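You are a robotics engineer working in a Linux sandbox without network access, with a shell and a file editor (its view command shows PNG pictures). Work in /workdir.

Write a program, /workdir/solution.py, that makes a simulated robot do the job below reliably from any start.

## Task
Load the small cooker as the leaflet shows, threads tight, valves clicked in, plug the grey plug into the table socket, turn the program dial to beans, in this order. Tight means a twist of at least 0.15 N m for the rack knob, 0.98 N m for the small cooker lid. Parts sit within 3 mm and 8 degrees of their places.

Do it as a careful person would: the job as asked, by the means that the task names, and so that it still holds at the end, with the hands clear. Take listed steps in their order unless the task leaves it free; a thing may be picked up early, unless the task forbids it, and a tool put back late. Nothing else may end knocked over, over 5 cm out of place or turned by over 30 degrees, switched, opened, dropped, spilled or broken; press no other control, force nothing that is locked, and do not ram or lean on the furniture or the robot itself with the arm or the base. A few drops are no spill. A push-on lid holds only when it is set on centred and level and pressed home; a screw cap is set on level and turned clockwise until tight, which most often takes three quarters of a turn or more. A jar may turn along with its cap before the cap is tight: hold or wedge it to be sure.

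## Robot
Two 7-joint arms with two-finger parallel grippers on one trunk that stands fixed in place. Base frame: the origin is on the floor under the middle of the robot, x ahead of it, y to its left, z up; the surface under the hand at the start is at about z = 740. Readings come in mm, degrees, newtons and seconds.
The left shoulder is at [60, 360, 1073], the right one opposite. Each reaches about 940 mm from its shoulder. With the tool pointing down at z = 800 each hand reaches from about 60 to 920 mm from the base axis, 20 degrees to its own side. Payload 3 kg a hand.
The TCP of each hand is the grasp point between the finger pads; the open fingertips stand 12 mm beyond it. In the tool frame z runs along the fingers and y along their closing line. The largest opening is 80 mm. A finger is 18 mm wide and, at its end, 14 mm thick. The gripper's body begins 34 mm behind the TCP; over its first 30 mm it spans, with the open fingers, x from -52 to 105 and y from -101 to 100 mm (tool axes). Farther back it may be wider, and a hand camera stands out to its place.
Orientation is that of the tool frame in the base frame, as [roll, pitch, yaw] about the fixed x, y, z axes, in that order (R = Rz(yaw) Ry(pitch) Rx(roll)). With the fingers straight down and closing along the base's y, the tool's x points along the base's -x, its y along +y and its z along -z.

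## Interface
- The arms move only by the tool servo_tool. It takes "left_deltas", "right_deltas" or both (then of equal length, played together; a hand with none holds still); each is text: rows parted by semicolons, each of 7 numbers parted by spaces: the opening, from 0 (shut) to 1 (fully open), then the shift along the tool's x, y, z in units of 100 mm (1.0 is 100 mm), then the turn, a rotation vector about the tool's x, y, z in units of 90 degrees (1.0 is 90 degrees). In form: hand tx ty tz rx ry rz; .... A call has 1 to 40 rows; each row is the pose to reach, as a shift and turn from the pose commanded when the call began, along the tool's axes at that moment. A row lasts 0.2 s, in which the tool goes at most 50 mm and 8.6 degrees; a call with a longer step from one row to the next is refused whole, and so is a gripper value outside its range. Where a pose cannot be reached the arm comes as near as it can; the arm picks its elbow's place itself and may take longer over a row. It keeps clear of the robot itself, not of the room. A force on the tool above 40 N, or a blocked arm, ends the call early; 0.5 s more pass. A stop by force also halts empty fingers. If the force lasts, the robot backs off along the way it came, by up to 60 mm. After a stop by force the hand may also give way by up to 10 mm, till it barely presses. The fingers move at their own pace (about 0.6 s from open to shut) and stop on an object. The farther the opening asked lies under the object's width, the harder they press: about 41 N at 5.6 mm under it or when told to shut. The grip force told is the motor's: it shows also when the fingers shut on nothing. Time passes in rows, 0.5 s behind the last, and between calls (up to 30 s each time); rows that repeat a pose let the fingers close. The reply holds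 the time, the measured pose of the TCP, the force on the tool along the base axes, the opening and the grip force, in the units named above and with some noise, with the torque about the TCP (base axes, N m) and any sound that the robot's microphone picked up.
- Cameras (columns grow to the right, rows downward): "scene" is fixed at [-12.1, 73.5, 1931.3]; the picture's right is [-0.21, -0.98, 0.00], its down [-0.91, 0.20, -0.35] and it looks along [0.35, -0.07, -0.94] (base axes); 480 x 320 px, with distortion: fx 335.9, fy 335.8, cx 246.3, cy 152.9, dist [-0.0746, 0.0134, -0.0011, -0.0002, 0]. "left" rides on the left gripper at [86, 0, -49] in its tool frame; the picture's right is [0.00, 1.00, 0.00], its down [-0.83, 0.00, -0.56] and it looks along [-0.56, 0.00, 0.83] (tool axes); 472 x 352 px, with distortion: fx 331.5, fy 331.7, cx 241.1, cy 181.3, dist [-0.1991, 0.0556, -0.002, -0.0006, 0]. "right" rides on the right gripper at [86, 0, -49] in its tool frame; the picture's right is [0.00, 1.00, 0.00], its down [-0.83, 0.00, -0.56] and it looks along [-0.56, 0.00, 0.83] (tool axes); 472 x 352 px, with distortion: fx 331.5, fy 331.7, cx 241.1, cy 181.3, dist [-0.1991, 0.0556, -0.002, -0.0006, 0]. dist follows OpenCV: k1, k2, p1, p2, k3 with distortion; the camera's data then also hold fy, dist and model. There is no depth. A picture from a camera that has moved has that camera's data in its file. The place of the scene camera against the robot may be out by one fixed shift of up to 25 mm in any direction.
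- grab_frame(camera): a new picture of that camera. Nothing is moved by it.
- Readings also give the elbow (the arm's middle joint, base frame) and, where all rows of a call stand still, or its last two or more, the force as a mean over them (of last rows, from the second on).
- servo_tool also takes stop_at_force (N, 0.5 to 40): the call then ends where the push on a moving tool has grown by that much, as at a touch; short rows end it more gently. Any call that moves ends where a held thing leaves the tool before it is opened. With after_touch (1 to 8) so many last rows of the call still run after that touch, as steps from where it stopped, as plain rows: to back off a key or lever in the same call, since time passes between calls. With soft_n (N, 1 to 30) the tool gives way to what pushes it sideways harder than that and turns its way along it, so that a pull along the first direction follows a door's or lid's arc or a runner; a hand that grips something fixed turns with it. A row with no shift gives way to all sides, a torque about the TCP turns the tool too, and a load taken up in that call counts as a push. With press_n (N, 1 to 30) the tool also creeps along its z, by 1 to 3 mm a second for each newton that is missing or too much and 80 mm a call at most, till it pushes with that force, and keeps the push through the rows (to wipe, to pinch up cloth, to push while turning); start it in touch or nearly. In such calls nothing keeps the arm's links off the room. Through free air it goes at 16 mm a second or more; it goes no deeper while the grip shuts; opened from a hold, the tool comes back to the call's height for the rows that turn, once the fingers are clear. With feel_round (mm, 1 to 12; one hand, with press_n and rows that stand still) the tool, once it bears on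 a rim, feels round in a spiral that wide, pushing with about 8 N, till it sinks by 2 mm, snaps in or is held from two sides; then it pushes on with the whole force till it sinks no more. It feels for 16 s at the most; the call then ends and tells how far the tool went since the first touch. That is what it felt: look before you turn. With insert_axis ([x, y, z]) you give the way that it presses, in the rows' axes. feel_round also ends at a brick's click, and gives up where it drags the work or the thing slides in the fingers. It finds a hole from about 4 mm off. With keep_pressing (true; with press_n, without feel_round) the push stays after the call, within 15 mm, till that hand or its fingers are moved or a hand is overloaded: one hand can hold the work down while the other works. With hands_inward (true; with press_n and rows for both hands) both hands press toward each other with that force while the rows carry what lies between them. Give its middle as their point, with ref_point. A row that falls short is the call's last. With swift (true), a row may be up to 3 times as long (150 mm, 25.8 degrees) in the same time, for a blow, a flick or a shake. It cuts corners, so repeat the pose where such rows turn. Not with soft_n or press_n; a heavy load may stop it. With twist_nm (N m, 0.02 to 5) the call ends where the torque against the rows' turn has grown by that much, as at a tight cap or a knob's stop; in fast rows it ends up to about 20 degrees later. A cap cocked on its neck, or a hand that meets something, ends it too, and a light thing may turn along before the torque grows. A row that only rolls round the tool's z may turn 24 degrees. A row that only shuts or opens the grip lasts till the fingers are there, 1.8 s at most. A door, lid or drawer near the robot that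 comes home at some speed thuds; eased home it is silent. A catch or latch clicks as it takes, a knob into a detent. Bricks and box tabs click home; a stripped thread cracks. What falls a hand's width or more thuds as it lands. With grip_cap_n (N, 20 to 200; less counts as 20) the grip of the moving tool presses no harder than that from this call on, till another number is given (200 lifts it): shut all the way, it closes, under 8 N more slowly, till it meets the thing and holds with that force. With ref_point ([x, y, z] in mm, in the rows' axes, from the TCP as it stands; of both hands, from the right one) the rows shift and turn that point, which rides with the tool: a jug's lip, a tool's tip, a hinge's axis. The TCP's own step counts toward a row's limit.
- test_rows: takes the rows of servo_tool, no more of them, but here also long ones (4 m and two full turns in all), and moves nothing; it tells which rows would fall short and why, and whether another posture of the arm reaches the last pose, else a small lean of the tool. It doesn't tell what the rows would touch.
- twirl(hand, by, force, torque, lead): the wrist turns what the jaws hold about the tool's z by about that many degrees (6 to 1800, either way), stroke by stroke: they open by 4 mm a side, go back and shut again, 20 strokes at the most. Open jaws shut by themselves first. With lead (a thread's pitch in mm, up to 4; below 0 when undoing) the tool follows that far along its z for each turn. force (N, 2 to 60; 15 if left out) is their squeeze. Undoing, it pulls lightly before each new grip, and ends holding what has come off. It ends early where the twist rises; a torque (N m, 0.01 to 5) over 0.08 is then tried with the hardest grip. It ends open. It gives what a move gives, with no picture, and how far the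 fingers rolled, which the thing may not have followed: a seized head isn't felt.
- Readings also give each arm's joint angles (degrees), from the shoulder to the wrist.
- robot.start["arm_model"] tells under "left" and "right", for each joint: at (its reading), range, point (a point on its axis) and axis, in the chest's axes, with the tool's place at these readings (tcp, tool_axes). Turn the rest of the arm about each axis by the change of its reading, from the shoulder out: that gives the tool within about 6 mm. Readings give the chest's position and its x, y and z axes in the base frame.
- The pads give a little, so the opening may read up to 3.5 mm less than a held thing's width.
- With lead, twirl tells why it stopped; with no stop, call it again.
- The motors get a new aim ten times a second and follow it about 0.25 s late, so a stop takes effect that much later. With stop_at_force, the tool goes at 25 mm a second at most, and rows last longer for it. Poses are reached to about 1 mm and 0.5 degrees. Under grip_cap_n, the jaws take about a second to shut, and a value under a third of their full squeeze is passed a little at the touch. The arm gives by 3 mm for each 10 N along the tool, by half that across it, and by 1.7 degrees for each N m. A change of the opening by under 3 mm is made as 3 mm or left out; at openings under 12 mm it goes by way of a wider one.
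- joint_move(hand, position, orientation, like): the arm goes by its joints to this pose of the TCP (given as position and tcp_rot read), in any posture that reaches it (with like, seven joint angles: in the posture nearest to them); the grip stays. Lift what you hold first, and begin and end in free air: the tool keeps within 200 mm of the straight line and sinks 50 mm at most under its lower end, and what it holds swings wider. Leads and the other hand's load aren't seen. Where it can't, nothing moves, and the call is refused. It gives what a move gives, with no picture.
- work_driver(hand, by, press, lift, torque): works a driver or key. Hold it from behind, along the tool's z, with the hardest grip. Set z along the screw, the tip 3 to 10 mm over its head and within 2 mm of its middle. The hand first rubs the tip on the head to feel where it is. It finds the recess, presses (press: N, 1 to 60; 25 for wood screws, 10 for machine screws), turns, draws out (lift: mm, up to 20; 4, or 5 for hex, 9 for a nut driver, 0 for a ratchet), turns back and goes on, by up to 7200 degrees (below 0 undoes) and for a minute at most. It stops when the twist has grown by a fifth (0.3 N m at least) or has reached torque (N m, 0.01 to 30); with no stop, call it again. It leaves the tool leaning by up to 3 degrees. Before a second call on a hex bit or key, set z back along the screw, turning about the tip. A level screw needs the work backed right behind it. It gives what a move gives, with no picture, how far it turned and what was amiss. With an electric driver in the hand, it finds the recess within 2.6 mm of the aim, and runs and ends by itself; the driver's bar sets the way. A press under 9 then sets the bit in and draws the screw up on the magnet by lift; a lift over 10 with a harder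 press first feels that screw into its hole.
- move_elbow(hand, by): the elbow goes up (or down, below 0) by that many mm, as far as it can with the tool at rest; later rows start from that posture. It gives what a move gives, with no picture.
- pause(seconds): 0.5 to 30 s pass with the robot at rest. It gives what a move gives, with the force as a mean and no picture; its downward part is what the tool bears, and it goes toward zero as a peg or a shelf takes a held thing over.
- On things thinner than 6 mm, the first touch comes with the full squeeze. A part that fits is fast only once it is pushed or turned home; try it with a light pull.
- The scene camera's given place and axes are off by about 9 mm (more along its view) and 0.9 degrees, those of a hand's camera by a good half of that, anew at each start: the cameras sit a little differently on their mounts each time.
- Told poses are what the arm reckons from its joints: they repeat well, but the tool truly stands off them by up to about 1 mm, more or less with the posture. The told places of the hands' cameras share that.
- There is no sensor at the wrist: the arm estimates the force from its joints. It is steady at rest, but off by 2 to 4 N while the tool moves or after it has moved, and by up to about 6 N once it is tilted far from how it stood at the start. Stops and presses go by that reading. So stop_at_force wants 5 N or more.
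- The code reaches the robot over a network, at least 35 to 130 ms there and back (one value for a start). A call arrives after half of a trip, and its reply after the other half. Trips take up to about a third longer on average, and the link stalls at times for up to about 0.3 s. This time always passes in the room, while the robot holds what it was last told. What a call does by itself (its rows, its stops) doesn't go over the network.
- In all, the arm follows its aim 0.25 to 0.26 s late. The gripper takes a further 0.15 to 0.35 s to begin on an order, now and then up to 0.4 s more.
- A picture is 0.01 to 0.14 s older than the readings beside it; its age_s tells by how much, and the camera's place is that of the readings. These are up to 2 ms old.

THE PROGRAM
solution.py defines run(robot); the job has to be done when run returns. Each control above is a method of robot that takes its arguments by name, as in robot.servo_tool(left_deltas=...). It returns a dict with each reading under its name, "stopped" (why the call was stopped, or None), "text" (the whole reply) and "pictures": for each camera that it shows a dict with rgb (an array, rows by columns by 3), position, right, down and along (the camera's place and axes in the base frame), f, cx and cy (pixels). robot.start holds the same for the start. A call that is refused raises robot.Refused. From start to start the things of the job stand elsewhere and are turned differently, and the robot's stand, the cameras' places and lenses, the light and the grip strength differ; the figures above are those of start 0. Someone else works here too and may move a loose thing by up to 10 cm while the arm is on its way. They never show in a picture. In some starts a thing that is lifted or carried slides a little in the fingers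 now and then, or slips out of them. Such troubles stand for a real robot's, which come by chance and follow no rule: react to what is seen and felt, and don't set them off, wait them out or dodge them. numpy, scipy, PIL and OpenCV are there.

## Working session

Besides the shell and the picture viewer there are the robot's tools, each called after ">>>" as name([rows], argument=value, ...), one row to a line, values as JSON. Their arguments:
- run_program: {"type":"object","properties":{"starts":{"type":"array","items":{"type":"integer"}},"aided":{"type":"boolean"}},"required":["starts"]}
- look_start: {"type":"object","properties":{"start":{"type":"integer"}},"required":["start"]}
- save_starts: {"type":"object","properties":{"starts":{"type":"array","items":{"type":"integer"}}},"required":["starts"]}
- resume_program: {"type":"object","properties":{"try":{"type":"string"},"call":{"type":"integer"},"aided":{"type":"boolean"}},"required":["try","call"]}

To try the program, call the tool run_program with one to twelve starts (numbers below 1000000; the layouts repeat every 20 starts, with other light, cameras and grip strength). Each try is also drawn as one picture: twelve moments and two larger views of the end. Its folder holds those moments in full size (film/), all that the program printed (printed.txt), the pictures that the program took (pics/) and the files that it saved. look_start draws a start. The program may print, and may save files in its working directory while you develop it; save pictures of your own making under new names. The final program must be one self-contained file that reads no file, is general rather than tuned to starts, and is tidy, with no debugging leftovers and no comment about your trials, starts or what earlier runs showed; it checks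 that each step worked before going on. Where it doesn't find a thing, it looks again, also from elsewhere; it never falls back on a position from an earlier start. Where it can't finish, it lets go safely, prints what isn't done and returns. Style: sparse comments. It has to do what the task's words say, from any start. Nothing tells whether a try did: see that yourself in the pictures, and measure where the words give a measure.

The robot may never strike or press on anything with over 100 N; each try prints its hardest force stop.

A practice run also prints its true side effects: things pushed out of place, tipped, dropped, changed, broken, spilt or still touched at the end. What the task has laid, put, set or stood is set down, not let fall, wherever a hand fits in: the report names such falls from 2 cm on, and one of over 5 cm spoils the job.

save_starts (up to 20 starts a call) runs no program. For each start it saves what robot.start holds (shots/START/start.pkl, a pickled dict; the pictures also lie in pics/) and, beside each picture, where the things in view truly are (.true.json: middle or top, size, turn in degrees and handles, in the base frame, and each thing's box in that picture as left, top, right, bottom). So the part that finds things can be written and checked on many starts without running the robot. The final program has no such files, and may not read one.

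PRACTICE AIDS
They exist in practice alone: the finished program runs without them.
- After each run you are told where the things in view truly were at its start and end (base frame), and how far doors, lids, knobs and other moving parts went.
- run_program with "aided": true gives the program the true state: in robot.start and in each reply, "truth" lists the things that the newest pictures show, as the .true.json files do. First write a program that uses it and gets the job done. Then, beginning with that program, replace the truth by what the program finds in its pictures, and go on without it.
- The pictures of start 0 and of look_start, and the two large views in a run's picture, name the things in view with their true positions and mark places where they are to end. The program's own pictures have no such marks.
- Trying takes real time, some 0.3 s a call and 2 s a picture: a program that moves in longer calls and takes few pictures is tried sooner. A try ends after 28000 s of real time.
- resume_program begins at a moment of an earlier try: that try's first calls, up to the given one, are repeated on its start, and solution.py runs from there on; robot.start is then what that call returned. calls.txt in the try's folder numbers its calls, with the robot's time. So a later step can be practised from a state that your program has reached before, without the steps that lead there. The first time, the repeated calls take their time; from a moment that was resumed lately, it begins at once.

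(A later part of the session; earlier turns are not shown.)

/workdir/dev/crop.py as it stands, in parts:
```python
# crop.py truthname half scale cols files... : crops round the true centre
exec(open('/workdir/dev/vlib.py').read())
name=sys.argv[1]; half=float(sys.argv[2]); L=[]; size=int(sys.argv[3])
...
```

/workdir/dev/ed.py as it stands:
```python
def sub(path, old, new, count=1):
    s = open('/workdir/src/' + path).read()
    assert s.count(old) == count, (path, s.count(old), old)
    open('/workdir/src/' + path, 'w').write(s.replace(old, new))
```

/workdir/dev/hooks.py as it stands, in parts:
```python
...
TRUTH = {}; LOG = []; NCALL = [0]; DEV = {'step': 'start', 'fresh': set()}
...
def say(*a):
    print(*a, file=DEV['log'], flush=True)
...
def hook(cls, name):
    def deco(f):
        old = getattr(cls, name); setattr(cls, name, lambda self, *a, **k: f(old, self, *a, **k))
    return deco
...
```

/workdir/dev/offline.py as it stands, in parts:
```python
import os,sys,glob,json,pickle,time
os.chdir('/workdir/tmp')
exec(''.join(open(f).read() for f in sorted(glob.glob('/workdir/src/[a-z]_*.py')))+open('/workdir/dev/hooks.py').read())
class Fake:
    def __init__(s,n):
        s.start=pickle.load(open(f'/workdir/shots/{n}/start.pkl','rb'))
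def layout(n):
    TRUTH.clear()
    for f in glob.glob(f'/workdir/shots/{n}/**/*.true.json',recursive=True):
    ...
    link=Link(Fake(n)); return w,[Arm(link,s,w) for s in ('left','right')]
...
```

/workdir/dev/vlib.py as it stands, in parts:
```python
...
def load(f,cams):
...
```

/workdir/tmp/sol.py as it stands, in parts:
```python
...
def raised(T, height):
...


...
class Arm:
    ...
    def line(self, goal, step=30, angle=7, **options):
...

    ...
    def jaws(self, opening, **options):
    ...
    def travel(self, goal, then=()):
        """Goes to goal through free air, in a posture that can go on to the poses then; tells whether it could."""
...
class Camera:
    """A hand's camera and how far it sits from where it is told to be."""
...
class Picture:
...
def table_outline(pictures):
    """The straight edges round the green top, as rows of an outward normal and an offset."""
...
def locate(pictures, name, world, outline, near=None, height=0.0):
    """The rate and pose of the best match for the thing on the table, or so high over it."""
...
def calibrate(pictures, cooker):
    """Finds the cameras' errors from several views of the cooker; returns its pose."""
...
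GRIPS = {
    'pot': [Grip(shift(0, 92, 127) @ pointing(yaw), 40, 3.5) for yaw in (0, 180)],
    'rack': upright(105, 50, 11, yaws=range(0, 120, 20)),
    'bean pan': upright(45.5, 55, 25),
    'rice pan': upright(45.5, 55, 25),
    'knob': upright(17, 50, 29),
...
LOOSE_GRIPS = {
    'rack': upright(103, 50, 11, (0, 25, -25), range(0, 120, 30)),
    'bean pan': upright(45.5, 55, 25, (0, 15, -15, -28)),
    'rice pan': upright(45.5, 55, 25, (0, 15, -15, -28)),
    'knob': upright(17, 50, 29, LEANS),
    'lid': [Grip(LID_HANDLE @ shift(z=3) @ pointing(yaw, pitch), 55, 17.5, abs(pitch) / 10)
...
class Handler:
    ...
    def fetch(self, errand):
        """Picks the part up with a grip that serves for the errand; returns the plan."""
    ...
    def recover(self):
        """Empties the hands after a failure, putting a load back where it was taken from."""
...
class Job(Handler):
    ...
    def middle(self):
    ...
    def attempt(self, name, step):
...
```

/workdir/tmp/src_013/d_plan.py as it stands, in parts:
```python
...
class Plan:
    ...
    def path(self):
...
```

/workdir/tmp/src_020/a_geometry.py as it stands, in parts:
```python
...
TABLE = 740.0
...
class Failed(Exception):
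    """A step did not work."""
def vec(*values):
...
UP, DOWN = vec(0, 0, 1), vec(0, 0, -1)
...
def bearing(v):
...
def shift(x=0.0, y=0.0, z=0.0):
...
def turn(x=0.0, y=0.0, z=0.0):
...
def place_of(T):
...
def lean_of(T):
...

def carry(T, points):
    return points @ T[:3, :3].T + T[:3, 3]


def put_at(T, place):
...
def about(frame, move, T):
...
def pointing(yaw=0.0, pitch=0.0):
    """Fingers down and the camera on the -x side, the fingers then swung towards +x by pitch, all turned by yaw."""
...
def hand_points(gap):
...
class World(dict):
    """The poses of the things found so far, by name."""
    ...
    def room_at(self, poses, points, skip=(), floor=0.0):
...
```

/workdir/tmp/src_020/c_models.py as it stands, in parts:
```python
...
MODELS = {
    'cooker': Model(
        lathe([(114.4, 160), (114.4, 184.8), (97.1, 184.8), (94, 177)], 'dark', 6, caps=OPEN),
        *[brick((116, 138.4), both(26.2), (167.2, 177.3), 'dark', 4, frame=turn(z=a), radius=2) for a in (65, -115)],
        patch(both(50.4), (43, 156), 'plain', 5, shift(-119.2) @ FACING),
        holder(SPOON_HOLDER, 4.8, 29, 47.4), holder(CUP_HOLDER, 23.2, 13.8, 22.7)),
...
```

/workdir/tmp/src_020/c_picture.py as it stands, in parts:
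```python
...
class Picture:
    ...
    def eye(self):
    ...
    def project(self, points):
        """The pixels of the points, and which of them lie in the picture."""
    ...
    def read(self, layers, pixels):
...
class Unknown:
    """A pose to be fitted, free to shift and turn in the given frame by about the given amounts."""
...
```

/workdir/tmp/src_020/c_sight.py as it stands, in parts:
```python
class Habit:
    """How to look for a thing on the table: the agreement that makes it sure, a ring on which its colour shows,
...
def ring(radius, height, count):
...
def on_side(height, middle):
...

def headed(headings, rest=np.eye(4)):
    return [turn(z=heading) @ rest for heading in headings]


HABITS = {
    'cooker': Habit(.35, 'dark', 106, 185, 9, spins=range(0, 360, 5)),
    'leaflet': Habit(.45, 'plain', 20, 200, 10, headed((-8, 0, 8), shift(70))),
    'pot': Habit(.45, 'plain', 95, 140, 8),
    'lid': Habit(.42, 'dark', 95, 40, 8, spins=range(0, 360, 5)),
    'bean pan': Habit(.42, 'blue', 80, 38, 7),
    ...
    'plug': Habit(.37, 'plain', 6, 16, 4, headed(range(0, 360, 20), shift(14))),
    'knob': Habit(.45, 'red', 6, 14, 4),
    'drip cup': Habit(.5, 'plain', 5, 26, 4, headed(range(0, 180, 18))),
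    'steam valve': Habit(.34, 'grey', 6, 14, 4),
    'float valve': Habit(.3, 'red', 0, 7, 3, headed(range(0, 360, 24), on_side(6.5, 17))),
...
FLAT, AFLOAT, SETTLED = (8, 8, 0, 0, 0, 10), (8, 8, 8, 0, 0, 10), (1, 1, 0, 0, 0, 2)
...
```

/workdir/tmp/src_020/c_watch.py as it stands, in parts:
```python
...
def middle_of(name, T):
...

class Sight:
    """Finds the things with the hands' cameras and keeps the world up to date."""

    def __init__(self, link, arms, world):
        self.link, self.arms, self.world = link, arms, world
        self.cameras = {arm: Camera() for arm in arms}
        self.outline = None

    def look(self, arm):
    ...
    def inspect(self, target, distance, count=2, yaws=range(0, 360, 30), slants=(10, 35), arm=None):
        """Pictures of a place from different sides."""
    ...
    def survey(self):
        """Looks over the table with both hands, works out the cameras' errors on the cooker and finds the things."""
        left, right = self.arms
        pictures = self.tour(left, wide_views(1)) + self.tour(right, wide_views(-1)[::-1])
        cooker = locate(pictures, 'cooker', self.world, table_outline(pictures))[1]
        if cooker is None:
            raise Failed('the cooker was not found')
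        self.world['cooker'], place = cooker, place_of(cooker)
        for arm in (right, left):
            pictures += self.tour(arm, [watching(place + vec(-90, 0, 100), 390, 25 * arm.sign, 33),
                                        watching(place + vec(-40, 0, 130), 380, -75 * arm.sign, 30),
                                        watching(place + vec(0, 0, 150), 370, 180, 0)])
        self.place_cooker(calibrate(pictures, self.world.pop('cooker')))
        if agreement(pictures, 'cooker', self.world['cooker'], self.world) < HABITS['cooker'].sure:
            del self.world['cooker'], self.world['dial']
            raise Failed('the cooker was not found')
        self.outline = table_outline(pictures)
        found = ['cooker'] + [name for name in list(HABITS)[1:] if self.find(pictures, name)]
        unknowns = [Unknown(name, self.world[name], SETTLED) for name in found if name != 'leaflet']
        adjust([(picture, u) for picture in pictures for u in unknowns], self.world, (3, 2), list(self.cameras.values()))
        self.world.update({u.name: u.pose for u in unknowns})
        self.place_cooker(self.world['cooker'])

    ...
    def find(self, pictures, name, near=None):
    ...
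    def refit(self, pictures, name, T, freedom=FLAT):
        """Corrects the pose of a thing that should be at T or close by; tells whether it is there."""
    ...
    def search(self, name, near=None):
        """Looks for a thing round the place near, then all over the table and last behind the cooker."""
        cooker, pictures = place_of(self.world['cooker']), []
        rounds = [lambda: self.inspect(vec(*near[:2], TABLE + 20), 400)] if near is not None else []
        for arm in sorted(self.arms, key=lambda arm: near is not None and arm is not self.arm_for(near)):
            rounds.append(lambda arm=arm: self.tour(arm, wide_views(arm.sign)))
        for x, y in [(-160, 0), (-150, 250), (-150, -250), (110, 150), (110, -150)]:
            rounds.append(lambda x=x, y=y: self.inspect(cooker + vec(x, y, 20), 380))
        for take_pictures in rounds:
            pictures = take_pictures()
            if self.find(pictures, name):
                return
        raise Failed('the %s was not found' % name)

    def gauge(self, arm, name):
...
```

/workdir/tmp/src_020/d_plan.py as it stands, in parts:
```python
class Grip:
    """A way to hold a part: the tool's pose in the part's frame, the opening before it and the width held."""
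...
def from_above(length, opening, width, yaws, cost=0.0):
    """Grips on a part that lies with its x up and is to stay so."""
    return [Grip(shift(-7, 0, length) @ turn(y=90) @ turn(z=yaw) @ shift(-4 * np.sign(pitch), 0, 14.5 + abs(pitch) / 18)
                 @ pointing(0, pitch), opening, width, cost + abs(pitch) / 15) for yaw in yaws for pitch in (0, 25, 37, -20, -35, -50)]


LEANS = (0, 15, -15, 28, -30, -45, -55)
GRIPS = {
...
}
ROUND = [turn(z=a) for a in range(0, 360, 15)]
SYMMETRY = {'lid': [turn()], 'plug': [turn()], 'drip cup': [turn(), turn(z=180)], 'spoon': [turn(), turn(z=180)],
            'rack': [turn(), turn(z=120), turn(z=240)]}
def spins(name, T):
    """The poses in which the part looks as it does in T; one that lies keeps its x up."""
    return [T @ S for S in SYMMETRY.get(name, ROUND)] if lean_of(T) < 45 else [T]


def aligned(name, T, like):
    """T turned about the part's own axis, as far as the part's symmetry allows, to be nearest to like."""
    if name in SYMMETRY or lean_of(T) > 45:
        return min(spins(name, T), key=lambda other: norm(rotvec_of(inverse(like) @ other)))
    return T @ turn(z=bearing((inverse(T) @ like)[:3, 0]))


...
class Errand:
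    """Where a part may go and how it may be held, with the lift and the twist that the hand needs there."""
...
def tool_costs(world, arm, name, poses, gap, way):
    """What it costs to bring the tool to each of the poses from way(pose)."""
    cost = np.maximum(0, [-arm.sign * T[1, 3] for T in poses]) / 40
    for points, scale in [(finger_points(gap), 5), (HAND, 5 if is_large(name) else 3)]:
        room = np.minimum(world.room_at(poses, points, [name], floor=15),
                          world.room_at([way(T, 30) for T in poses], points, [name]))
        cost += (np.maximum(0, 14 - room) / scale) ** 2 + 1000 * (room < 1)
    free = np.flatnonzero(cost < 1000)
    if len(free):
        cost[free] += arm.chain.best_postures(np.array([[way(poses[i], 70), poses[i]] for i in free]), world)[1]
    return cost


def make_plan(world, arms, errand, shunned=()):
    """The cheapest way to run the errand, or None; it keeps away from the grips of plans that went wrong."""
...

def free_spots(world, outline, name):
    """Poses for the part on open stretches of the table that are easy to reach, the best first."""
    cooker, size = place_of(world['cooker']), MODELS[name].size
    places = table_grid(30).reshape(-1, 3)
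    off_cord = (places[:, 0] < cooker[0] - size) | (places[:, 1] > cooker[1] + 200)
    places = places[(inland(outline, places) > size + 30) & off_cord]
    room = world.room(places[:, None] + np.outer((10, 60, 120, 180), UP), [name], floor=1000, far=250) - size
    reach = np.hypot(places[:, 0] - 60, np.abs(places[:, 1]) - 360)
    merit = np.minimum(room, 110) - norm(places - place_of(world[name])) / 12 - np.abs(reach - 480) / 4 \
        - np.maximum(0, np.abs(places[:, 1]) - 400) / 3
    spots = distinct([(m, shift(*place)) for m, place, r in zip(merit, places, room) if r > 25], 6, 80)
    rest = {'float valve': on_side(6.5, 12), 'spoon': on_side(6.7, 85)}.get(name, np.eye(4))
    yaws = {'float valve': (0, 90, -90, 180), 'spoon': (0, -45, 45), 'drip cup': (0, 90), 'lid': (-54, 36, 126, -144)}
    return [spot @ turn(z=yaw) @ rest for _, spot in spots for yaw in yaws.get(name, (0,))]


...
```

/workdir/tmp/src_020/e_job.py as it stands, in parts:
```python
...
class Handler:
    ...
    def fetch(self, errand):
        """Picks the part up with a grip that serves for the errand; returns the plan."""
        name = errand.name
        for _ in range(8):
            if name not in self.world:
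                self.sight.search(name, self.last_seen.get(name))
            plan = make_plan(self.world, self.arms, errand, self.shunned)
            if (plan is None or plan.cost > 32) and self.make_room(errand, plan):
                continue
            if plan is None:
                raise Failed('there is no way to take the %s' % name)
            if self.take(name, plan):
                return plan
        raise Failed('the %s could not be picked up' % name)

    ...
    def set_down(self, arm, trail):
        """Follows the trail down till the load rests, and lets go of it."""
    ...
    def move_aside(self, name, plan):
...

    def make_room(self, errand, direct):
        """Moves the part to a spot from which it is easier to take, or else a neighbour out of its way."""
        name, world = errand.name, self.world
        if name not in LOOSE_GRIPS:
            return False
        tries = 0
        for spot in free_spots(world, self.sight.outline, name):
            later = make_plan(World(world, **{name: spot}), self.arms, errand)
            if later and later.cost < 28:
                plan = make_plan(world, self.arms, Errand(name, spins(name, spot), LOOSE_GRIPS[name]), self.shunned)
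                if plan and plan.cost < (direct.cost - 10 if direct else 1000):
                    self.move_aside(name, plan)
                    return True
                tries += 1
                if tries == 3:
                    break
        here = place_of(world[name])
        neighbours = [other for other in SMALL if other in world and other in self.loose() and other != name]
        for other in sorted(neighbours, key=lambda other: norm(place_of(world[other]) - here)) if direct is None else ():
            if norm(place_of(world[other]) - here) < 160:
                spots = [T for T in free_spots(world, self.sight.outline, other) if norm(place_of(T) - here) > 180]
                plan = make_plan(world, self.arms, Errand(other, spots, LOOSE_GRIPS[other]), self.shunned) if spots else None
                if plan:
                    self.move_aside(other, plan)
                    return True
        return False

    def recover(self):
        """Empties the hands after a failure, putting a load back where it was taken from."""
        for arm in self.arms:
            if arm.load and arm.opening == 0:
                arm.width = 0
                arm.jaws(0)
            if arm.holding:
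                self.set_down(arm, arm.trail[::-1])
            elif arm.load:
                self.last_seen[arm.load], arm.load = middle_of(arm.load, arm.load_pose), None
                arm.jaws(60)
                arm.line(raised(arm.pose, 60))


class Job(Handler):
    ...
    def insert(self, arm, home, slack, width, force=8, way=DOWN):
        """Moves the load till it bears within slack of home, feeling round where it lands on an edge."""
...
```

```bash
cd /workdir
cat > dev/p1.py <<'E'
import sys; sys.path.insert(0,'/workdir/dev')
from ed import sub
S='/workdir/src/'
# ---- geometry
sub(S+'a_geometry.py','''def carry(T, points):''','''def lies(T):
    return 45 < lean_of(T) < 135


def carry(T, points):''')
# ---- sight
sub(S+'c_sight.py','''def headed(headings, rest=np.eye(4)):
    return [turn(z=heading) @ rest for heading in headings]

''','''def headed(headings, *rests):
    return [turn(z=heading) @ rest for rest in rests or [np.eye(4)] for heading in headings]


# How the small parts lie when they have toppled.
SIDES = {'knob': [on_side(15.3, 11)], 'steam valve': [on_side(13.5, 12)],
         'drip cup': [on_side(11.7, 21) @ turn(z=-90), on_side(19.8, 21)]}
''')
sub(S+'c_sight.py',"""Habit(.45, 'red', 6, 14, 4),""","""Habit(.45, 'red', 6, 14, 4, [np.eye(4)] + headed(range(0, 180, 30), *SIDES['knob'])),""")
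sub(S+'c_sight.py',"""Habit(.5, 'plain', 5, 26, 4, headed(range(0, 180, 18))),""","""Habit(.5, 'plain', 5, 22, 4, headed(range(0, 180, 18), np.eye(4), *SIDES['drip cup'])),""")
sub(S+'c_sight.py',"""Habit(.34, 'grey', 6, 14, 4),""","""Habit(.34, 'grey', 6, 14, 4, [np.eye(4)] + headed(range(0, 180, 30), *SIDES['steam valve'])),""")
sub(S+'c_watch.py','''        found = ['cooker'] + [name for name in list(HABITS)[1:] if self.find(pictures, name)]
        unknowns = [Unknown(name, self.world[name], SETTLED) for name in found if name != 'leaflet']
''','''        if not self.find(pictures, 'leaflet', place_of(self.world['cooker'] @ shift(220))):
            raise Failed('the stand behind the cooker was not found')
        found = ['cooker'] + [name for name in list(HABITS)[2:] if self.find(pictures, name)]
        unknowns = [Unknown(name, self.world[name], SETTLED) for name in found]
''')
sub(S+'c_watch.py','''            if self.find(pictures, name):
                return
        raise Failed('the %s was not found' % name)
''','''            if self.find(pictures, name) and (name not in SIDES or self.study(name)):
                return
        raise Failed('the %s was not found' % name)

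    def study(self, name):
        """Makes out from close by how a part that may have toppled rests, and at which end its opening is."""
        place = middle_of(name, self.world.pop(name))
        if not self.find(self.inspect(place, 210, 3, slants=(20, 40)), name, place):
            return False
        T = self.world[name]
        views = (bearing(T[:3, 2]) + vec(0, 30, -30, 180, 150, 210), (42, 52)) if lies(T) else (range(0, 360, 30), (15, 25))
        for picture in self.inspect(middle_of(name, T), 180, 1, *views):
            if self.refit([picture], name, T):
                poses = [self.world[name], end_for_end(name, self.world[name])]
                top_seen, foot_seen = sorted(poses, key=lambda T: T[:3, 2] @ (place_of(T) - picture.eye))
                hollow = unevenness(picture, name, foot_seen) > .25
                self.world[name] = foot_seen if hollow != (name == 'drip cup') else top_seen
        return True
''')
sub(S+'c_watch.py','''class Sight:''','''def end_for_end(name, T):
    return about(shift(*middle_of(name, T)), turn(*180 * (UP if lies(T) else T[:3, 0])), T)


def unevenness(picture, name, T):
    """How much the light varies over the end of the part that is its foot in T."""
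    half = MODELS[name].points[:, :2].max(0) - 4
    points = np.vstack([ring(radius, 0, 16) for radius in np.linspace(0, 1, 9)]) * vec(*half, 0)
    light = picture.read(picture.image, picture.project(carry(T, points))[0]).sum(1) ** 2
    return np.ptp(np.percentile(light, (5, 95))) / np.median(light)


class Sight:''')
# ---- plan
sub(S+'d_plan.py','''LEANS = (0''','''def any_way_up(height, radius, opening, width, spin=0):
    """Grips on a part that stands on either end or lies with its x, turned by spin, up; the first two can tip it."""
    ways = [(21 - radius, 23, 0, -57), (21 - radius, 23, 180, 34), (0, height - 5, 0, 0),
            (max(0, 17 - radius), height / 2, 0, -90), (max(0, 17 - radius), height / 2, 180, 90)]
    return [Grip(turn(z=spin) @ end @ shift(x, 0, z) @ pointing(yaw, pitch), opening, width)
            for end in (turn(), shift(z=height) @ turn(x=180)) for x, z, yaw, pitch in ways]


LEANS = (0''')
sub(S+'d_plan.py','''ROUND = [''','''TOPPLED_GRIPS = {
    'knob': any_way_up(22, 15.3, 50, 29),
    'steam valve': any_way_up(24, 13.5, 48, 26),
    'drip cup': any_way_up(42, 19.8, 42, 23) + any_way_up(42, 11.7, 58, 39.5, 90),
}
ROUND = [''')
sub(S+'d_plan.py','''    return [T @ S for S in SYMMETRY.get(name, ROUND)] if lean_of(T) < 45 else [T]''','''    return [T] if lies(T) else [T @ S for S in SYMMETRY.get(name, ROUND)]''')
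sub(S+'d_plan.py','''    if name in SYMMETRY or lean_of(T) > 45:''','''    if name in SYMMETRY or lies(T):''')
sub(S+'d_plan.py','''        cost += (np.maximum(0, 14 - room) / scale) ** 2 + 1000 * (room < 1)
''','''        cost += (np.maximum(0, 14 - room) / scale) ** 2 + 1000 * (room < 1)
    cost += 25 * (room < 5) * (way is backed) + 1000 * (World().room_at(poses, hand_points(gap)) < -1)
''')
sub(S+'d_plan.py','''def free_spots(world, outline, name):
    """Poses for the part on open stretches of the table that are easy to reach, the best first."""''','''def free_spots(world, outline, name, rest=None):
    """Poses for the part on open stretches of the table that are easy to reach, the best first."""''')
sub(S+'d_plan.py','''    rest = {'float valve': on_side(6.5, 12), 'spoon': on_side(6.7, 85)}.get(name, np.eye(4))
    yaws = {'float valve': (0, 90, -90, 180), 'spoon': (0, -45, 45), 'drip cup': (0, 90), 'lid': (-54, 36, 126, -144)}
    return [spot @ turn(z=yaw) @ rest for _, spot in spots for yaw in yaws.get(name, (0,))]
''','''    rests = headed(range(0, 360, 45), rest) if rest is not None else LAID_OUT.get(name, [np.eye(4)])
    return [spot @ T for _, spot in spots for T in rests]
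''')
sub(S+'d_plan.py','''ROUND = [''','''LAID_OUT = {'float valve': headed((0, 90, -90, 180), on_side(6.5, 12)), 'spoon': headed((0, -45, 45), on_side(6.7, 85)),
            'drip cup': headed((0, 90)), 'lid': headed((-54, 36, 126, -144))}
ROUND = [''')
sub(S+'d_plan.py',"for pitch in (0, 25, 37, -20, -35, -50)]","for pitch in (0, 25, 31, -20, -35, -50)]")
# ---- job
sub(S+'e_job.py','''        for _ in range(8):
            if name not in self.world:
                self.sight.search(name, self.last_seen.get(name))
''','''        for _ in range(10):
            if name not in self.world:
                self.sight.search(name, self.last_seen.get(name))
            if name in SIDES and lean_of(self.world[name]) > 45:
                self.stand_up(name)
                continue
''')
sub(S+'e_job.py','''    def make_room(self, errand, direct):''','''    def stand_up(self, name):
        """Tips a toppled part a quarter turn nearer to standing or, where that is awkward, moves it into the open."""
        T = self.world[name]
        as_it_is = put_at(T, UP * (T[2, 3] - TABLE))
        tip, move = (make_plan(self.world, self.arms, Errand(
            name, free_spots(self.world, self.sight.outline, name, rest), TOPPLED_GRIPS[name]), self.shunned)
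            for rest in (np.eye(4) if lies(T) else SIDES[name][0], as_it_is))
        plan = tip if tip and (move is None or tip.cost < max(45, move.cost + 20)) else move
        if plan is None:
            raise Failed('the %s cannot be stood up' % name)
        self.move_aside(name, plan)
        self.world.pop(name, None)

    def make_room(self, errand, direct):''')
sub(S+'e_job.py','''            if arm.holding:
                self.set_down(arm, arm.trail[::-1])
            elif''','''            if arm.holding:
                name = arm.load
                self.set_down(arm, arm.trail[::-1])
                if name in SIDES:
                    self.world.pop(name, None)
            elif''')
E
python dev/p1.py && grep -n "lean_of" src/*.py
```

```text
Traceback (most recent call last):
  File "/workdir/dev/p1.py", line 5, in <module>
    sub(S+'a_geometry.py','''def carry(T, points):''','''def lies(T):
    ~~~^^^^^^^^^^^^^^^^^^^^^^^^^^^^^^^^^^^^^^^^^^^^^^^^^^^^^^^^^^^^^^
  File "/workdir/dev/ed.py", line 2, in sub
    s = open('/workdir/src/' + path).read()
        ~~~~^^^^^^^^^^^^^^^^^^^^^^^^
FileNotFoundError: [Errno 2] No such file or directory: '/workdir/src//workdir/src/a_geometry.py'
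```

```bash
cd /workdir && sed -i "s#^S='/workdir/src/'#S=''#" dev/p1.py && python dev/p1.py && cat dev/t21.py; cat dev/build.sh; cat dev/t9.py
```

```text
import sys, pickle, glob, resource, time; sys.path.insert(0,'tmp')
from sol import *
np.set_printoptions(precision=1, suppress=True)
def rss(t): print(t, resource.getrusage(resource.RUSAGE_SELF).ru_maxrss//1024,'MB', '%.1f'%time.process_time())
rss('import')
r=sys.argv[1]; cams={'left':Camera(),'right':Camera()}; pics=[]
for f in sorted(glob.glob(f'runs/{r}/*_surve.pkl')):
    d=pickle.load(open(f,'rb')); pics.append(Picture(d['pic'],cams[d['side']],d['pose'],d['gap']))
rss('pics'); w=World(robot=np.eye(4))
c=locate(pics[:8],'cooker',w,table_outline(pics[:8]))[1]; rss('cooker')
w['cooker']=calibrate(pics,c); rss('calib'); o=table_outline(pics)
for n in list(HABITS)[1:]:
    rate,T=locate(pics,n,w,o); w[n]=T; rss('%s %.2f'%(n,rate))
print([len(p.grains) for p in pics], pics[0].paints.dtype, next(iter(pics[0].grains.values())).dtype)
#!/bin/bash
cd /workdir; cat src/[a-z]_*.py "$@" > solution.py; python -m py_compile solution.py && wc -l solution.py
exec(open('/workdir/dev/offline.py').read())
for n in map(int,sys.argv[1:]):
    w,arms=layout(n); w['robot']=np.eye(4); c=w['cooker']; C=place_of(c); costs=[]; t0=time.time()
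    outline=np.array([[-1,0,C[0]-310],[1,0,-C[0]-387],[0,1,-C[1]-592],[0,-1,C[1]-592]])
    lid=c@shift(z=186)@turn(z=-90); notes=[]
    goals={'pot':(c@shift(z=72),126),'rack':(c@shift(z=63)@turn(z=34),150),'bean pan':(c@shift(z=123),84),'rice pan':(c@shift(z=123),84),'knob':(c@shift(z=163),18),'lid':(lid@turn(z=36),22),'steam valve':(lid@STEAM_PIN@shift(z=-8),14),'float valve':(lid@FLOAT_SEAT@shift(z=-6.5),12),'drip cup':(c@CUP_HOLDER@shift(z=-20),28),'spoon':(c@SPOON_HOLDER@shift(z=-45),53),'plug':(w['socket']@shift(-3,0,35),26)}
    class H(Handler):
        def __init__(s): s.world,s.arms,s.done,s.shunned=w,arms,[],[]; s.sight=s; s.outline=outline
        def move_aside(s,name,p): notes.append('     aside %s %s c%.0f %s -> %s'%(name,p.arm.side,p.cost,describe(p.take),place_of(p.leave).round())); w[name]=p.leave@inverse(p.grip.tool)
    h=H()
    for name,(g,entry) in goals.items():
        if name not in w: costs.append('?'); continue
        e=Errand(name,spins(name,g),GRIPS[name],entry+25,62*(name=='lid'))
        for _ in range(4):
            p=make_plan(w,arms,e)
            if p and p.cost<=32: break
            notes.append('   %s %s: %s'%(name,(place_of(w[name])-C)[:2].round(),p and '%s c%.1f  %s'%(p.arm.side,p.cost,describe(p.take))))
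            if not h.make_room(e,p): notes.append('     NO ROOM'); break
        costs.append('%s%.0f'%(p.arm.side[0],p.cost) if p else 'NONE'); h.done.append(name)
        w[name]=lid if name=='lid' else g if name not in ('pot','rack','bean pan','rice pan') else c@shift(z=SEATED[name])
    print('start',n,C[:2],*costs,'%.0fs'%(time.time()-t0)); print(*notes,sep='\n',end='\n' if notes else '',flush=True)
```

```bash
cd /workdir && cat >> dev/hooks.py <<'E'
_uneven = unevenness
def unevenness(picture, name, T):
    u = _uneven(picture, name, T); say('   UNEVEN %.2f' % u); return u
@hook(Sight, 'study')
def _(old, s, name):
    r = old(s, name); t = TRUTH.get(name, {})
    say('STUDY', name, r, *(['mid', middle_of(name, s.world[name]), 'lean %.0f axis %.0f' % (lean_of(s.world[name]), bearing(s.world[name][:3, 2]))] if r else []), 'true', t.get('centre'), t.get('yaw'), t.get('tilt')); return r
E
cat > dev/drop.py <<'E'
def run(robot):
    DEV['log'] = open('log.txt', 'w'); DEV['t0'] = time.time()
    job = Job(robot); job.attempt('survey', job.sight.survey); w = job.world
    rng = np.random.default_rng(int(place_of(w['cooker']).sum() * 100))
    def spots(name, rest=None): return free_spots(w, job.sight.outline, name, rest)
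    def drop(name, height, tilt):
        if name not in w: job.sight.search(name, job.last_seen.get(name))
        if name == 'plug': plan = job.fetch(Errand(name, [w['socket'] @ shift(-90, 0, 34.8)], GRIPS[name]))
        elif name == 'float valve': plan = job.fetch(Errand(name, [raised(T, 100) for T in spots(name, np.eye(4))], GRIPS[name]))
        else: plan = job.fetch(Errand(name, spots(name), LOOSE_GRIPS[name]))
        arm = plan.arm; goal = put_at(plan.leave, vec(*plan.leave[:2, 3], TABLE + height))
        for t in (tilt, -tilt, 0):
            if arm.travel(goal @ turn(y=t)): break
        say('DROP', name, height, t); job.last_seen[name] = middle_of(name, arm.load_pose); arm.load = None; arm.jaws(70)
        arm.line(raised(arm.pose, 30)); job.sight.search(name, job.last_seen[name]); say('LANDED', name, TRUTH[name]['centre'], TRUTH[name].get('yaw'), TRUTH[name].get('tilt'))
    def invert(name):
        h = 2 * MODELS[name].middle[2]
        for rest in (SIDES[name][-1], shift(z=h) @ turn(x=180)):
            if name not in w: job.sight.search(name, job.last_seen.get(name))
            if lean_of(w[name]) > 135 or (lies(w[name]) and lies(rest)): continue
            plan = make_plan(w, job.arms, Errand(name, spots(name, rest), TOPPLED_GRIPS[name]))
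            if plan: job.move_aside(name, plan)
        w.pop(name, None)
    def settle(name):
        if name not in w: job.sight.search(name, job.last_seen.get(name))
        plan = job.fetch(Errand(name, spots(name), LOOSE_GRIPS[name])); job.set_down(plan.arm, [raised(plan.leave, 35), plan.leave])
        say('SETTLED', name, TRUTH[name]['centre'], TRUTH[name].get('tilt'))
    steps = []
    for name in ('knob', 'steam valve', 'drip cup'):
        steps += [(name, lambda n=name: drop(n, 240, rng.uniform(0, 25))), (name, lambda n=name: invert(n)), (name, lambda n=name: settle(n))]
    steps += [('float valve', lambda: drop('float valve', 240, rng.uniform(0, 25)))] * 2 + [('plug', lambda: drop('plug', 110, rng.uniform(0, 10)))] * 2
    for name, step in steps:
        DEV['step'] = name; say('STEP', name, 'real %.0f cpu %.0f' % (time.time() - DEV['t0'], time.process_time()))
        try: step()
        except Failed: 
            try: job.recover()
            except Failed: pass
        except Exception: say(traceback.format_exc())
E
dev/build.sh dev/hooks.py dev/drop.py; cat src/[a-z]_*.py > tmp/sol.py; export OMP_NUM_THREADS=1 OPENBLAS_NUM_THREADS=1
cat > dev/t21.py <<'E'
import sys, pickle, glob, resource, time; sys.path.insert(0,'tmp')
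from sol import *
np.set_printoptions(precision=1, suppress=True)
for r in sys.argv[1:]:
    cams={'left':Camera(),'right':Camera()}; pics=[]; t0=time.process_time()
    for f in sorted(glob.glob(f'runs/{r}/*_surve.pkl')):
        d=pickle.load(open(f,'rb')); pics.append(Picture(d['pic'],cams[d['side']],d['pose'],d['gap']))
    w=World(robot=np.eye(4))
    c=locate(pics[:8],'cooker',w,table_outline(pics[:8]))[1]
    w['cooker']=calibrate(pics,c); o=table_outline(pics); out=[]
    for n in list(HABITS)[1:]:
        rate,T=locate(pics,n,w,o,place_of(w['cooker']@shift(220)) if n=='leaflet' else None); w[n]=T
        out.append('%s %.2f'%(n,rate)+(' %s'%(place_of(T)-place_of(w['cooker']))[:2] if n=='leaflet' else ' L%.0f'%lean_of(T) if n in SIDES else ''))
    print(r,*out,'cpu %.0f'%(time.process_time()-t0),resource.getrusage(resource.RUSAGE_SELF).ru_maxrss//1024,'MB',flush=True)
E
(python dev/t21.py 020_start57 020_start60 020_start67 & python dev/t21.py 020_start68 020_start71 020_start72; wait)
```

```text
2149 solution.py
020_start68 leaflet 0.61 [291.8  -0.2] pot 0.86 lid 0.66 bean pan 0.82 rice pan 0.84 rack 0.72 socket 0.56 spoon 0.90 block 0.80 plug 0.60 knob 0.74 L0 drip cup 0.72 L0 steam valve 0.65 L0 float valve 0.54 cpu 58 348 MB
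020_start57 leaflet 0.58 [292.9  -2.1] pot 0.85 lid 0.71 bean pan 0.84 rice pan 0.84 rack 0.77 socket 0.69 spoon 0.90 block 0.78 plug 0.55 knob 0.77 L0 drip cup 0.73 L0 steam valve 0.54 L0 float valve 0.55 cpu 59 343 MB
020_start71 leaflet 0.61 [292.8  -0.7] pot 0.83 lid 0.73 bean pan 0.84 rice pan 0.80 rack 0.75 socket 0.55 spoon 0.89 block 0.81 plug 0.59 knob 0.78 L0 drip cup 0.71 L0 steam valve 0.62 L0 float valve 0.55 cpu 55 356 MB
020_start60 leaflet 0.62 [291.4   0.6] pot 0.85 lid 0.71 bean pan 0.82 rice pan 0.86 rack 0.76 socket 0.67 spoon 0.89 block 0.80 plug 0.57 knob 0.81 L0 drip cup 0.69 L0 steam valve 0.65 L0 float valve 0.58 cpu 57 352 MB
020_start72 leaflet 0.53 [292.4   0.9] pot 0.86 lid 0.69 bean pan 0.82 rice pan 0.79 rack 0.77 socket 0.69 spoon 0.89 block 0.79 plug 0.47 knob 0.81 L0 drip cup 0.68 L0 steam valve 0.60 L0 float valve 0.59 cpu 55 360 MB
020_start67 leaflet 0.55 [292.4  -0.5] pot 0.85 lid 0.74 bean pan 0.82 rice pan 0.82 rack 0.75 socket 0.68 spoon 0.90 block 0.81 plug 0.54 knob 0.80 L0 drip cup 0.70 L0 steam valve 0.58 L0 float valve 0.50 cpu 56 360 MB
```

```bash
cd /workdir && sed -i "s/'leaflet': Habit(.45/'leaflet': Habit(.33/" src/c_sight.py && dev/build.sh dev/hooks.py dev/drop.py
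```

```text
2149 solution.py
```

>>> run_program(starts=[73,74,75,76], aided=true)

```text
start 73: the program ran to its end; ended at 2067 s after 1303 calls; force stops 0; side effects: mini valve on the floor; mini plug was dropped, not set down; picture: runs/021_start73/film.png
truly, at the start (base frame, mm): small inner pot middle [629.0, 237.0, 810.0], turned -90.0 degrees; pan rack middle [380.0, 224.0, 796.0], turned 102.0 degrees; bean pan middle [601.0, 454.0, 761.0], turned -91.0 degrees; rice pan middle [387.0, 428.0, 761.0], turned -106.0 degrees; drip cup middle [322.0, -120.0, 761.0], turned 10.0 degrees; rice spoon middle [473.0, -540.0, 747.0], turned -84.0 degrees; rack knob middle [370.0, 92.0, 751.0], turned 94.0 degrees; small cooker lid middle [395.0, -339.0, 786.0], turned -54.0 degrees; steam valve middle [383.0, -31.0, 752.0], turned 176.0 degrees; grey plug middle [635.0, -444.0, 752.0], turned -90.0 degrees; table socket middle [742.0, -444.0, 787.0], turned -90.0 degrees; program dial middle [413.0, -24.0, 827.0], turned to 0.0 degrees (shut 0.0, open 210.0); leaflet middle [828.0, -24.0, 1033.0], turned -90.0 degrees; small cooker middle [538.0, -26.0, 832.0], turned -90.0 degrees; small cooker cord middle [626.0, -274.0, 748.0]; pin block middle [320.0, -59.0, 748.0], turned -90.0 degrees
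truly, at the end (base frame, mm): small inner pot middle [629.0, 237.0, 810.0], turned -90.0 degrees; pan rack middle [380.0, 224.0, 796.0], turned 102.0 degrees; bean pan middle [601.0, 454.0, 761.0], turned -91.0 degrees; rice pan middle [387.0, 428.0, 761.0], turned -106.0 degrees; drip cup middle [791.0, 388.0, 752.0], turned 0.0 degrees; rice spoon middle [473.0, -540.0, 747.0], turned -84.0 degrees; rack knob middle [367.0, 28.0, 755.0], turned -117.0 degrees; small cooker lid middle [395.0, -339.0, 786.0], turned -54.0 degrees; float valve middle [509.0, -200.0, 747.0], turned -149.0 degrees; grey plug middle [663.0, -437.0, 752.0], turned -79.0 degrees; table socket middle [742.0, -444.0, 787.0], turned -90.0 degrees; program dial middle [413.0, -24.0, 827.0], turned to 0.0 degrees (shut 0.0, open 210.0); small cooker cord middle [635.0, -278.0, 748.0]; phone cradle middle [588.0, -863.0, 788.0], turned -102.0 degrees
truly, parts that move: program dial turns from 0 (shut) to 210 (open) degrees: 0 at the start, 0 to 0 on the way, 0 at the end
retry knob the knob could not be picked up
retry steam valve the steam valve was not found
retry steam valve the steam valve was not found
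retry steam valve the steam valve was not found
retry drip cup the drip cup could not be picked up
retry float valve there is no way to take the float valve

start 74: the program ran to its end; ended at 1107 s after 789 calls; force stops 0; side effects: mini plug was dropped, not set down; picture: runs/021_start74/film.png
truly, at the start (base frame, mm): small inner pot middle [572.0, 186.0, 810.0], turned -93.0 degrees; pan rack middle [278.0, 114.0, 796.0], turned 87.0 degrees; bean pan middle [488.0, 426.0, 761.0], turned 101.0 degrees; rice pan middle [280.0, 431.0, 761.0], turned -170.0 degrees; drip cup middle [371.0, -254.0, 761.0], turned 0.0 degrees; rice spoon middle [397.0, -581.0, 747.0], turned -87.0 degrees; rack knob middle [317.0, -18.0, 751.0], turned 146.0 degrees; small cooker lid middle [365.0, -410.0, 786.0], turned -90.0 degrees; steam valve middle [252.0, 225.0, 752.0], turned 68.0 degrees; grey plug middle [585.0, -494.0, 752.0], turned -90.0 degrees; table socket middle [692.0, -494.0, 787.0], turned -90.0 degrees; program dial middle [363.0, -74.0, 827.0], turned to 0.0 degrees (shut 0.0, open 210.0); small cooker cord middle [577.0, -324.0, 748.0]; small cooker middle [488.0, -76.0, 832.0], turned -90.0 degrees; leaflet middle [778.0, -74.0, 1033.0], turned -90.0 degrees; pin block middle [270.0, -109.0, 748.0], turned -90.0 degrees
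truly, at the end (base frame, mm): small inner pot middle [572.0, 186.0, 810.0], turned -93.0 degrees; pan rack middle [278.0, 114.0, 796.0], turned 87.0 degrees; bean pan middle [488.0, 426.0, 761.0], turned 101.0 degrees; rice pan middle [280.0, 431.0, 761.0], turned -170.0 degrees; rice spoon middle [397.0, -581.0, 747.0], turned -87.0 degrees; small cooker lid middle [365.0, -410.0, 786.0], turned -90.0 degrees; float valve middle [310.0, -209.0, 747.0], turned -167.0 degrees; grey plug middle [585.0, -496.0, 752.0], turned -90.0 degrees; table socket middle [692.0, -494.0, 787.0], turned -90.0 degrees; phone cradle middle [538.0, -912.0, 788.0], turned -102.0 degrees; small cooker cord middle [578.0, -325.0, 748.0]; crank nut middle [350.0, 760.0, 751.0], turned 90.0 degrees; sieve disc middle [480.0, 770.0, 749.0], turned -90.0 degrees
truly, parts that move: program dial turns from 0 (shut) to 210 (open) degrees: 0 at the start, 0 to 0 on the way, 0 at the end
retry knob the knob could not be picked up
retry float valve the right hand found no way there

start 75: the program ran to its end; ended at 1274 s after 852 calls; force stops 1, the hardest at 40 N; side effects: mini plug was dropped, not set down; picture: runs/021_start75/film.png
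truly, at the start (base frame, mm): small inner pot middle [636.0, 247.0, 810.0], turned -93.0 degrees; pan rack middle [385.0, 225.0, 796.0], turned -88.0 degrees; bean pan middle [615.0, 494.0, 761.0], turned -50.0 degrees; rice pan middle [377.0, 424.0, 761.0], turned -87.0 degrees; drip cup middle [306.0, 43.0, 761.0], turned -169.0 degrees; rice spoon middle [340.0, -536.0, 747.0], turned -87.0 degrees; rack knob middle [258.0, 376.0, 751.0], turned -5.0 degrees; small cooker lid middle [395.0, -339.0, 786.0], turned -54.0 degrees; steam valve middle [263.0, 265.0, 752.0], turned 87.0 degrees; float valve middle [314.0, -130.0, 747.0], turned -133.0 degrees; grey plug middle [635.0, -444.0, 752.0], turned -90.0 degrees; table socket middle [742.0, -444.0, 787.0], turned -90.0 degrees; program dial middle [413.0, -24.0, 827.0], turned to 0.0 degrees (shut 0.0, open 210.0); leaflet middle [828.0, -24.0, 1033.0], turned -90.0 degrees; small cooker middle [538.0, -26.0, 832.0], turned -90.0 degrees; small cooker cord middle [627.0, -274.0, 748.0]
truly, at the end (base frame, mm): 
truly, parts that move: program dial turns from 0 (shut) to 210 (open) degrees: 0 at the start, 0 to 0 on the way, 0 at the end
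retry knob joint_move was refused: it found no way there; nothing moved
retry knob joint_move was refused: it found no way there; nothing moved
retry steam valve the steam valve cannot be stood up
retry drip cup the drip cup was not found
retry drip cup the drip cup was not found
retry drip cup the drip cup was not found

start 76: the program ran to its end; ended at 969 s after 655 calls; force stops 0; side effects: mini plug was dropped, not set down; picture: runs/021_start76/film.png
truly, at the start (base frame, mm): small inner pot middle [685.0, 215.0, 810.0], turned -95.0 degrees; pan rack middle [371.0, 28.0, 796.0], turned 9.0 degrees; bean pan middle [702.0, 454.0, 761.0], turned 95.0 degrees; rice pan middle [422.0, 369.0, 761.0], turned 11.0 degrees; drip cup middle [333.0, -240.0, 761.0], turned 108.0 degrees; rice spoon middle [482.0, -657.0, 747.0], turned -87.0 degrees; rack knob middle [427.0, 201.0, 751.0], turned -38.0 degrees; small cooker lid middle [437.0, -426.0, 786.0], turned -13.0 degrees; steam valve middle [433.0, 144.0, 752.0], turned 80.0 degrees; grey plug middle [685.0, -544.0, 752.0], turned -90.0 degrees; table socket middle [792.0, -544.0, 787.0], turned -90.0 degrees; program dial middle [463.0, -124.0, 827.0], turned to 0.0 degrees (shut 0.0, open 210.0); small cooker middle [588.0, -126.0, 832.0], turned -90.0 degrees; small cooker cord middle [677.0, -374.0, 748.0]; leaflet middle [878.0, -124.0, 1033.0], turned -90.0 degrees
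truly, at the end (base frame, mm): small inner pot middle [685.0, 215.0, 810.0], turned -95.0 degrees; pan rack middle [371.0, 28.0, 796.0], turned 9.0 degrees; bean pan middle [702.0, 454.0, 761.0], turned 95.0 degrees; rice pan middle [422.0, 369.0, 761.0], turned 11.0 degrees; drip cup middle [588.0, 609.0, 760.0], turned 31.0 degrees; rice spoon middle [482.0, -657.0, 747.0], turned -87.0 degrees; rack knob middle [508.0, 424.0, 754.0], turned -131.0 degrees; small cooker lid middle [437.0, -426.0, 786.0], turned -13.0 degrees; steam valve middle [427.0, 144.0, 752.0], turned -159.0 degrees; grey plug middle [685.0, -540.0, 752.0], turned -88.0 degrees; table socket middle [792.0, -544.0, 787.0], turned -90.0 degrees; program dial middle [463.0, -124.0, 827.0], turned to 0.0 degrees (shut 0.0, open 210.0); small cooker cord middle [676.0, -373.0, 748.0]; phone cradle middle [638.0, -962.0, 788.0], turned -102.0 degrees
truly, parts that move: program dial turns from 0 (shut) to 210 (open) degrees: 0 at the start, 0 to 0 on the way, 0 at the end
retry knob the knob cannot be stood up
retry steam valve the steam valve slipped in the hand
retry drip cup the drip cup was not found
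retry drip cup the drip cup was not found
retry drip cup the drip cup was not found
retry float valve the float valve was not found
```

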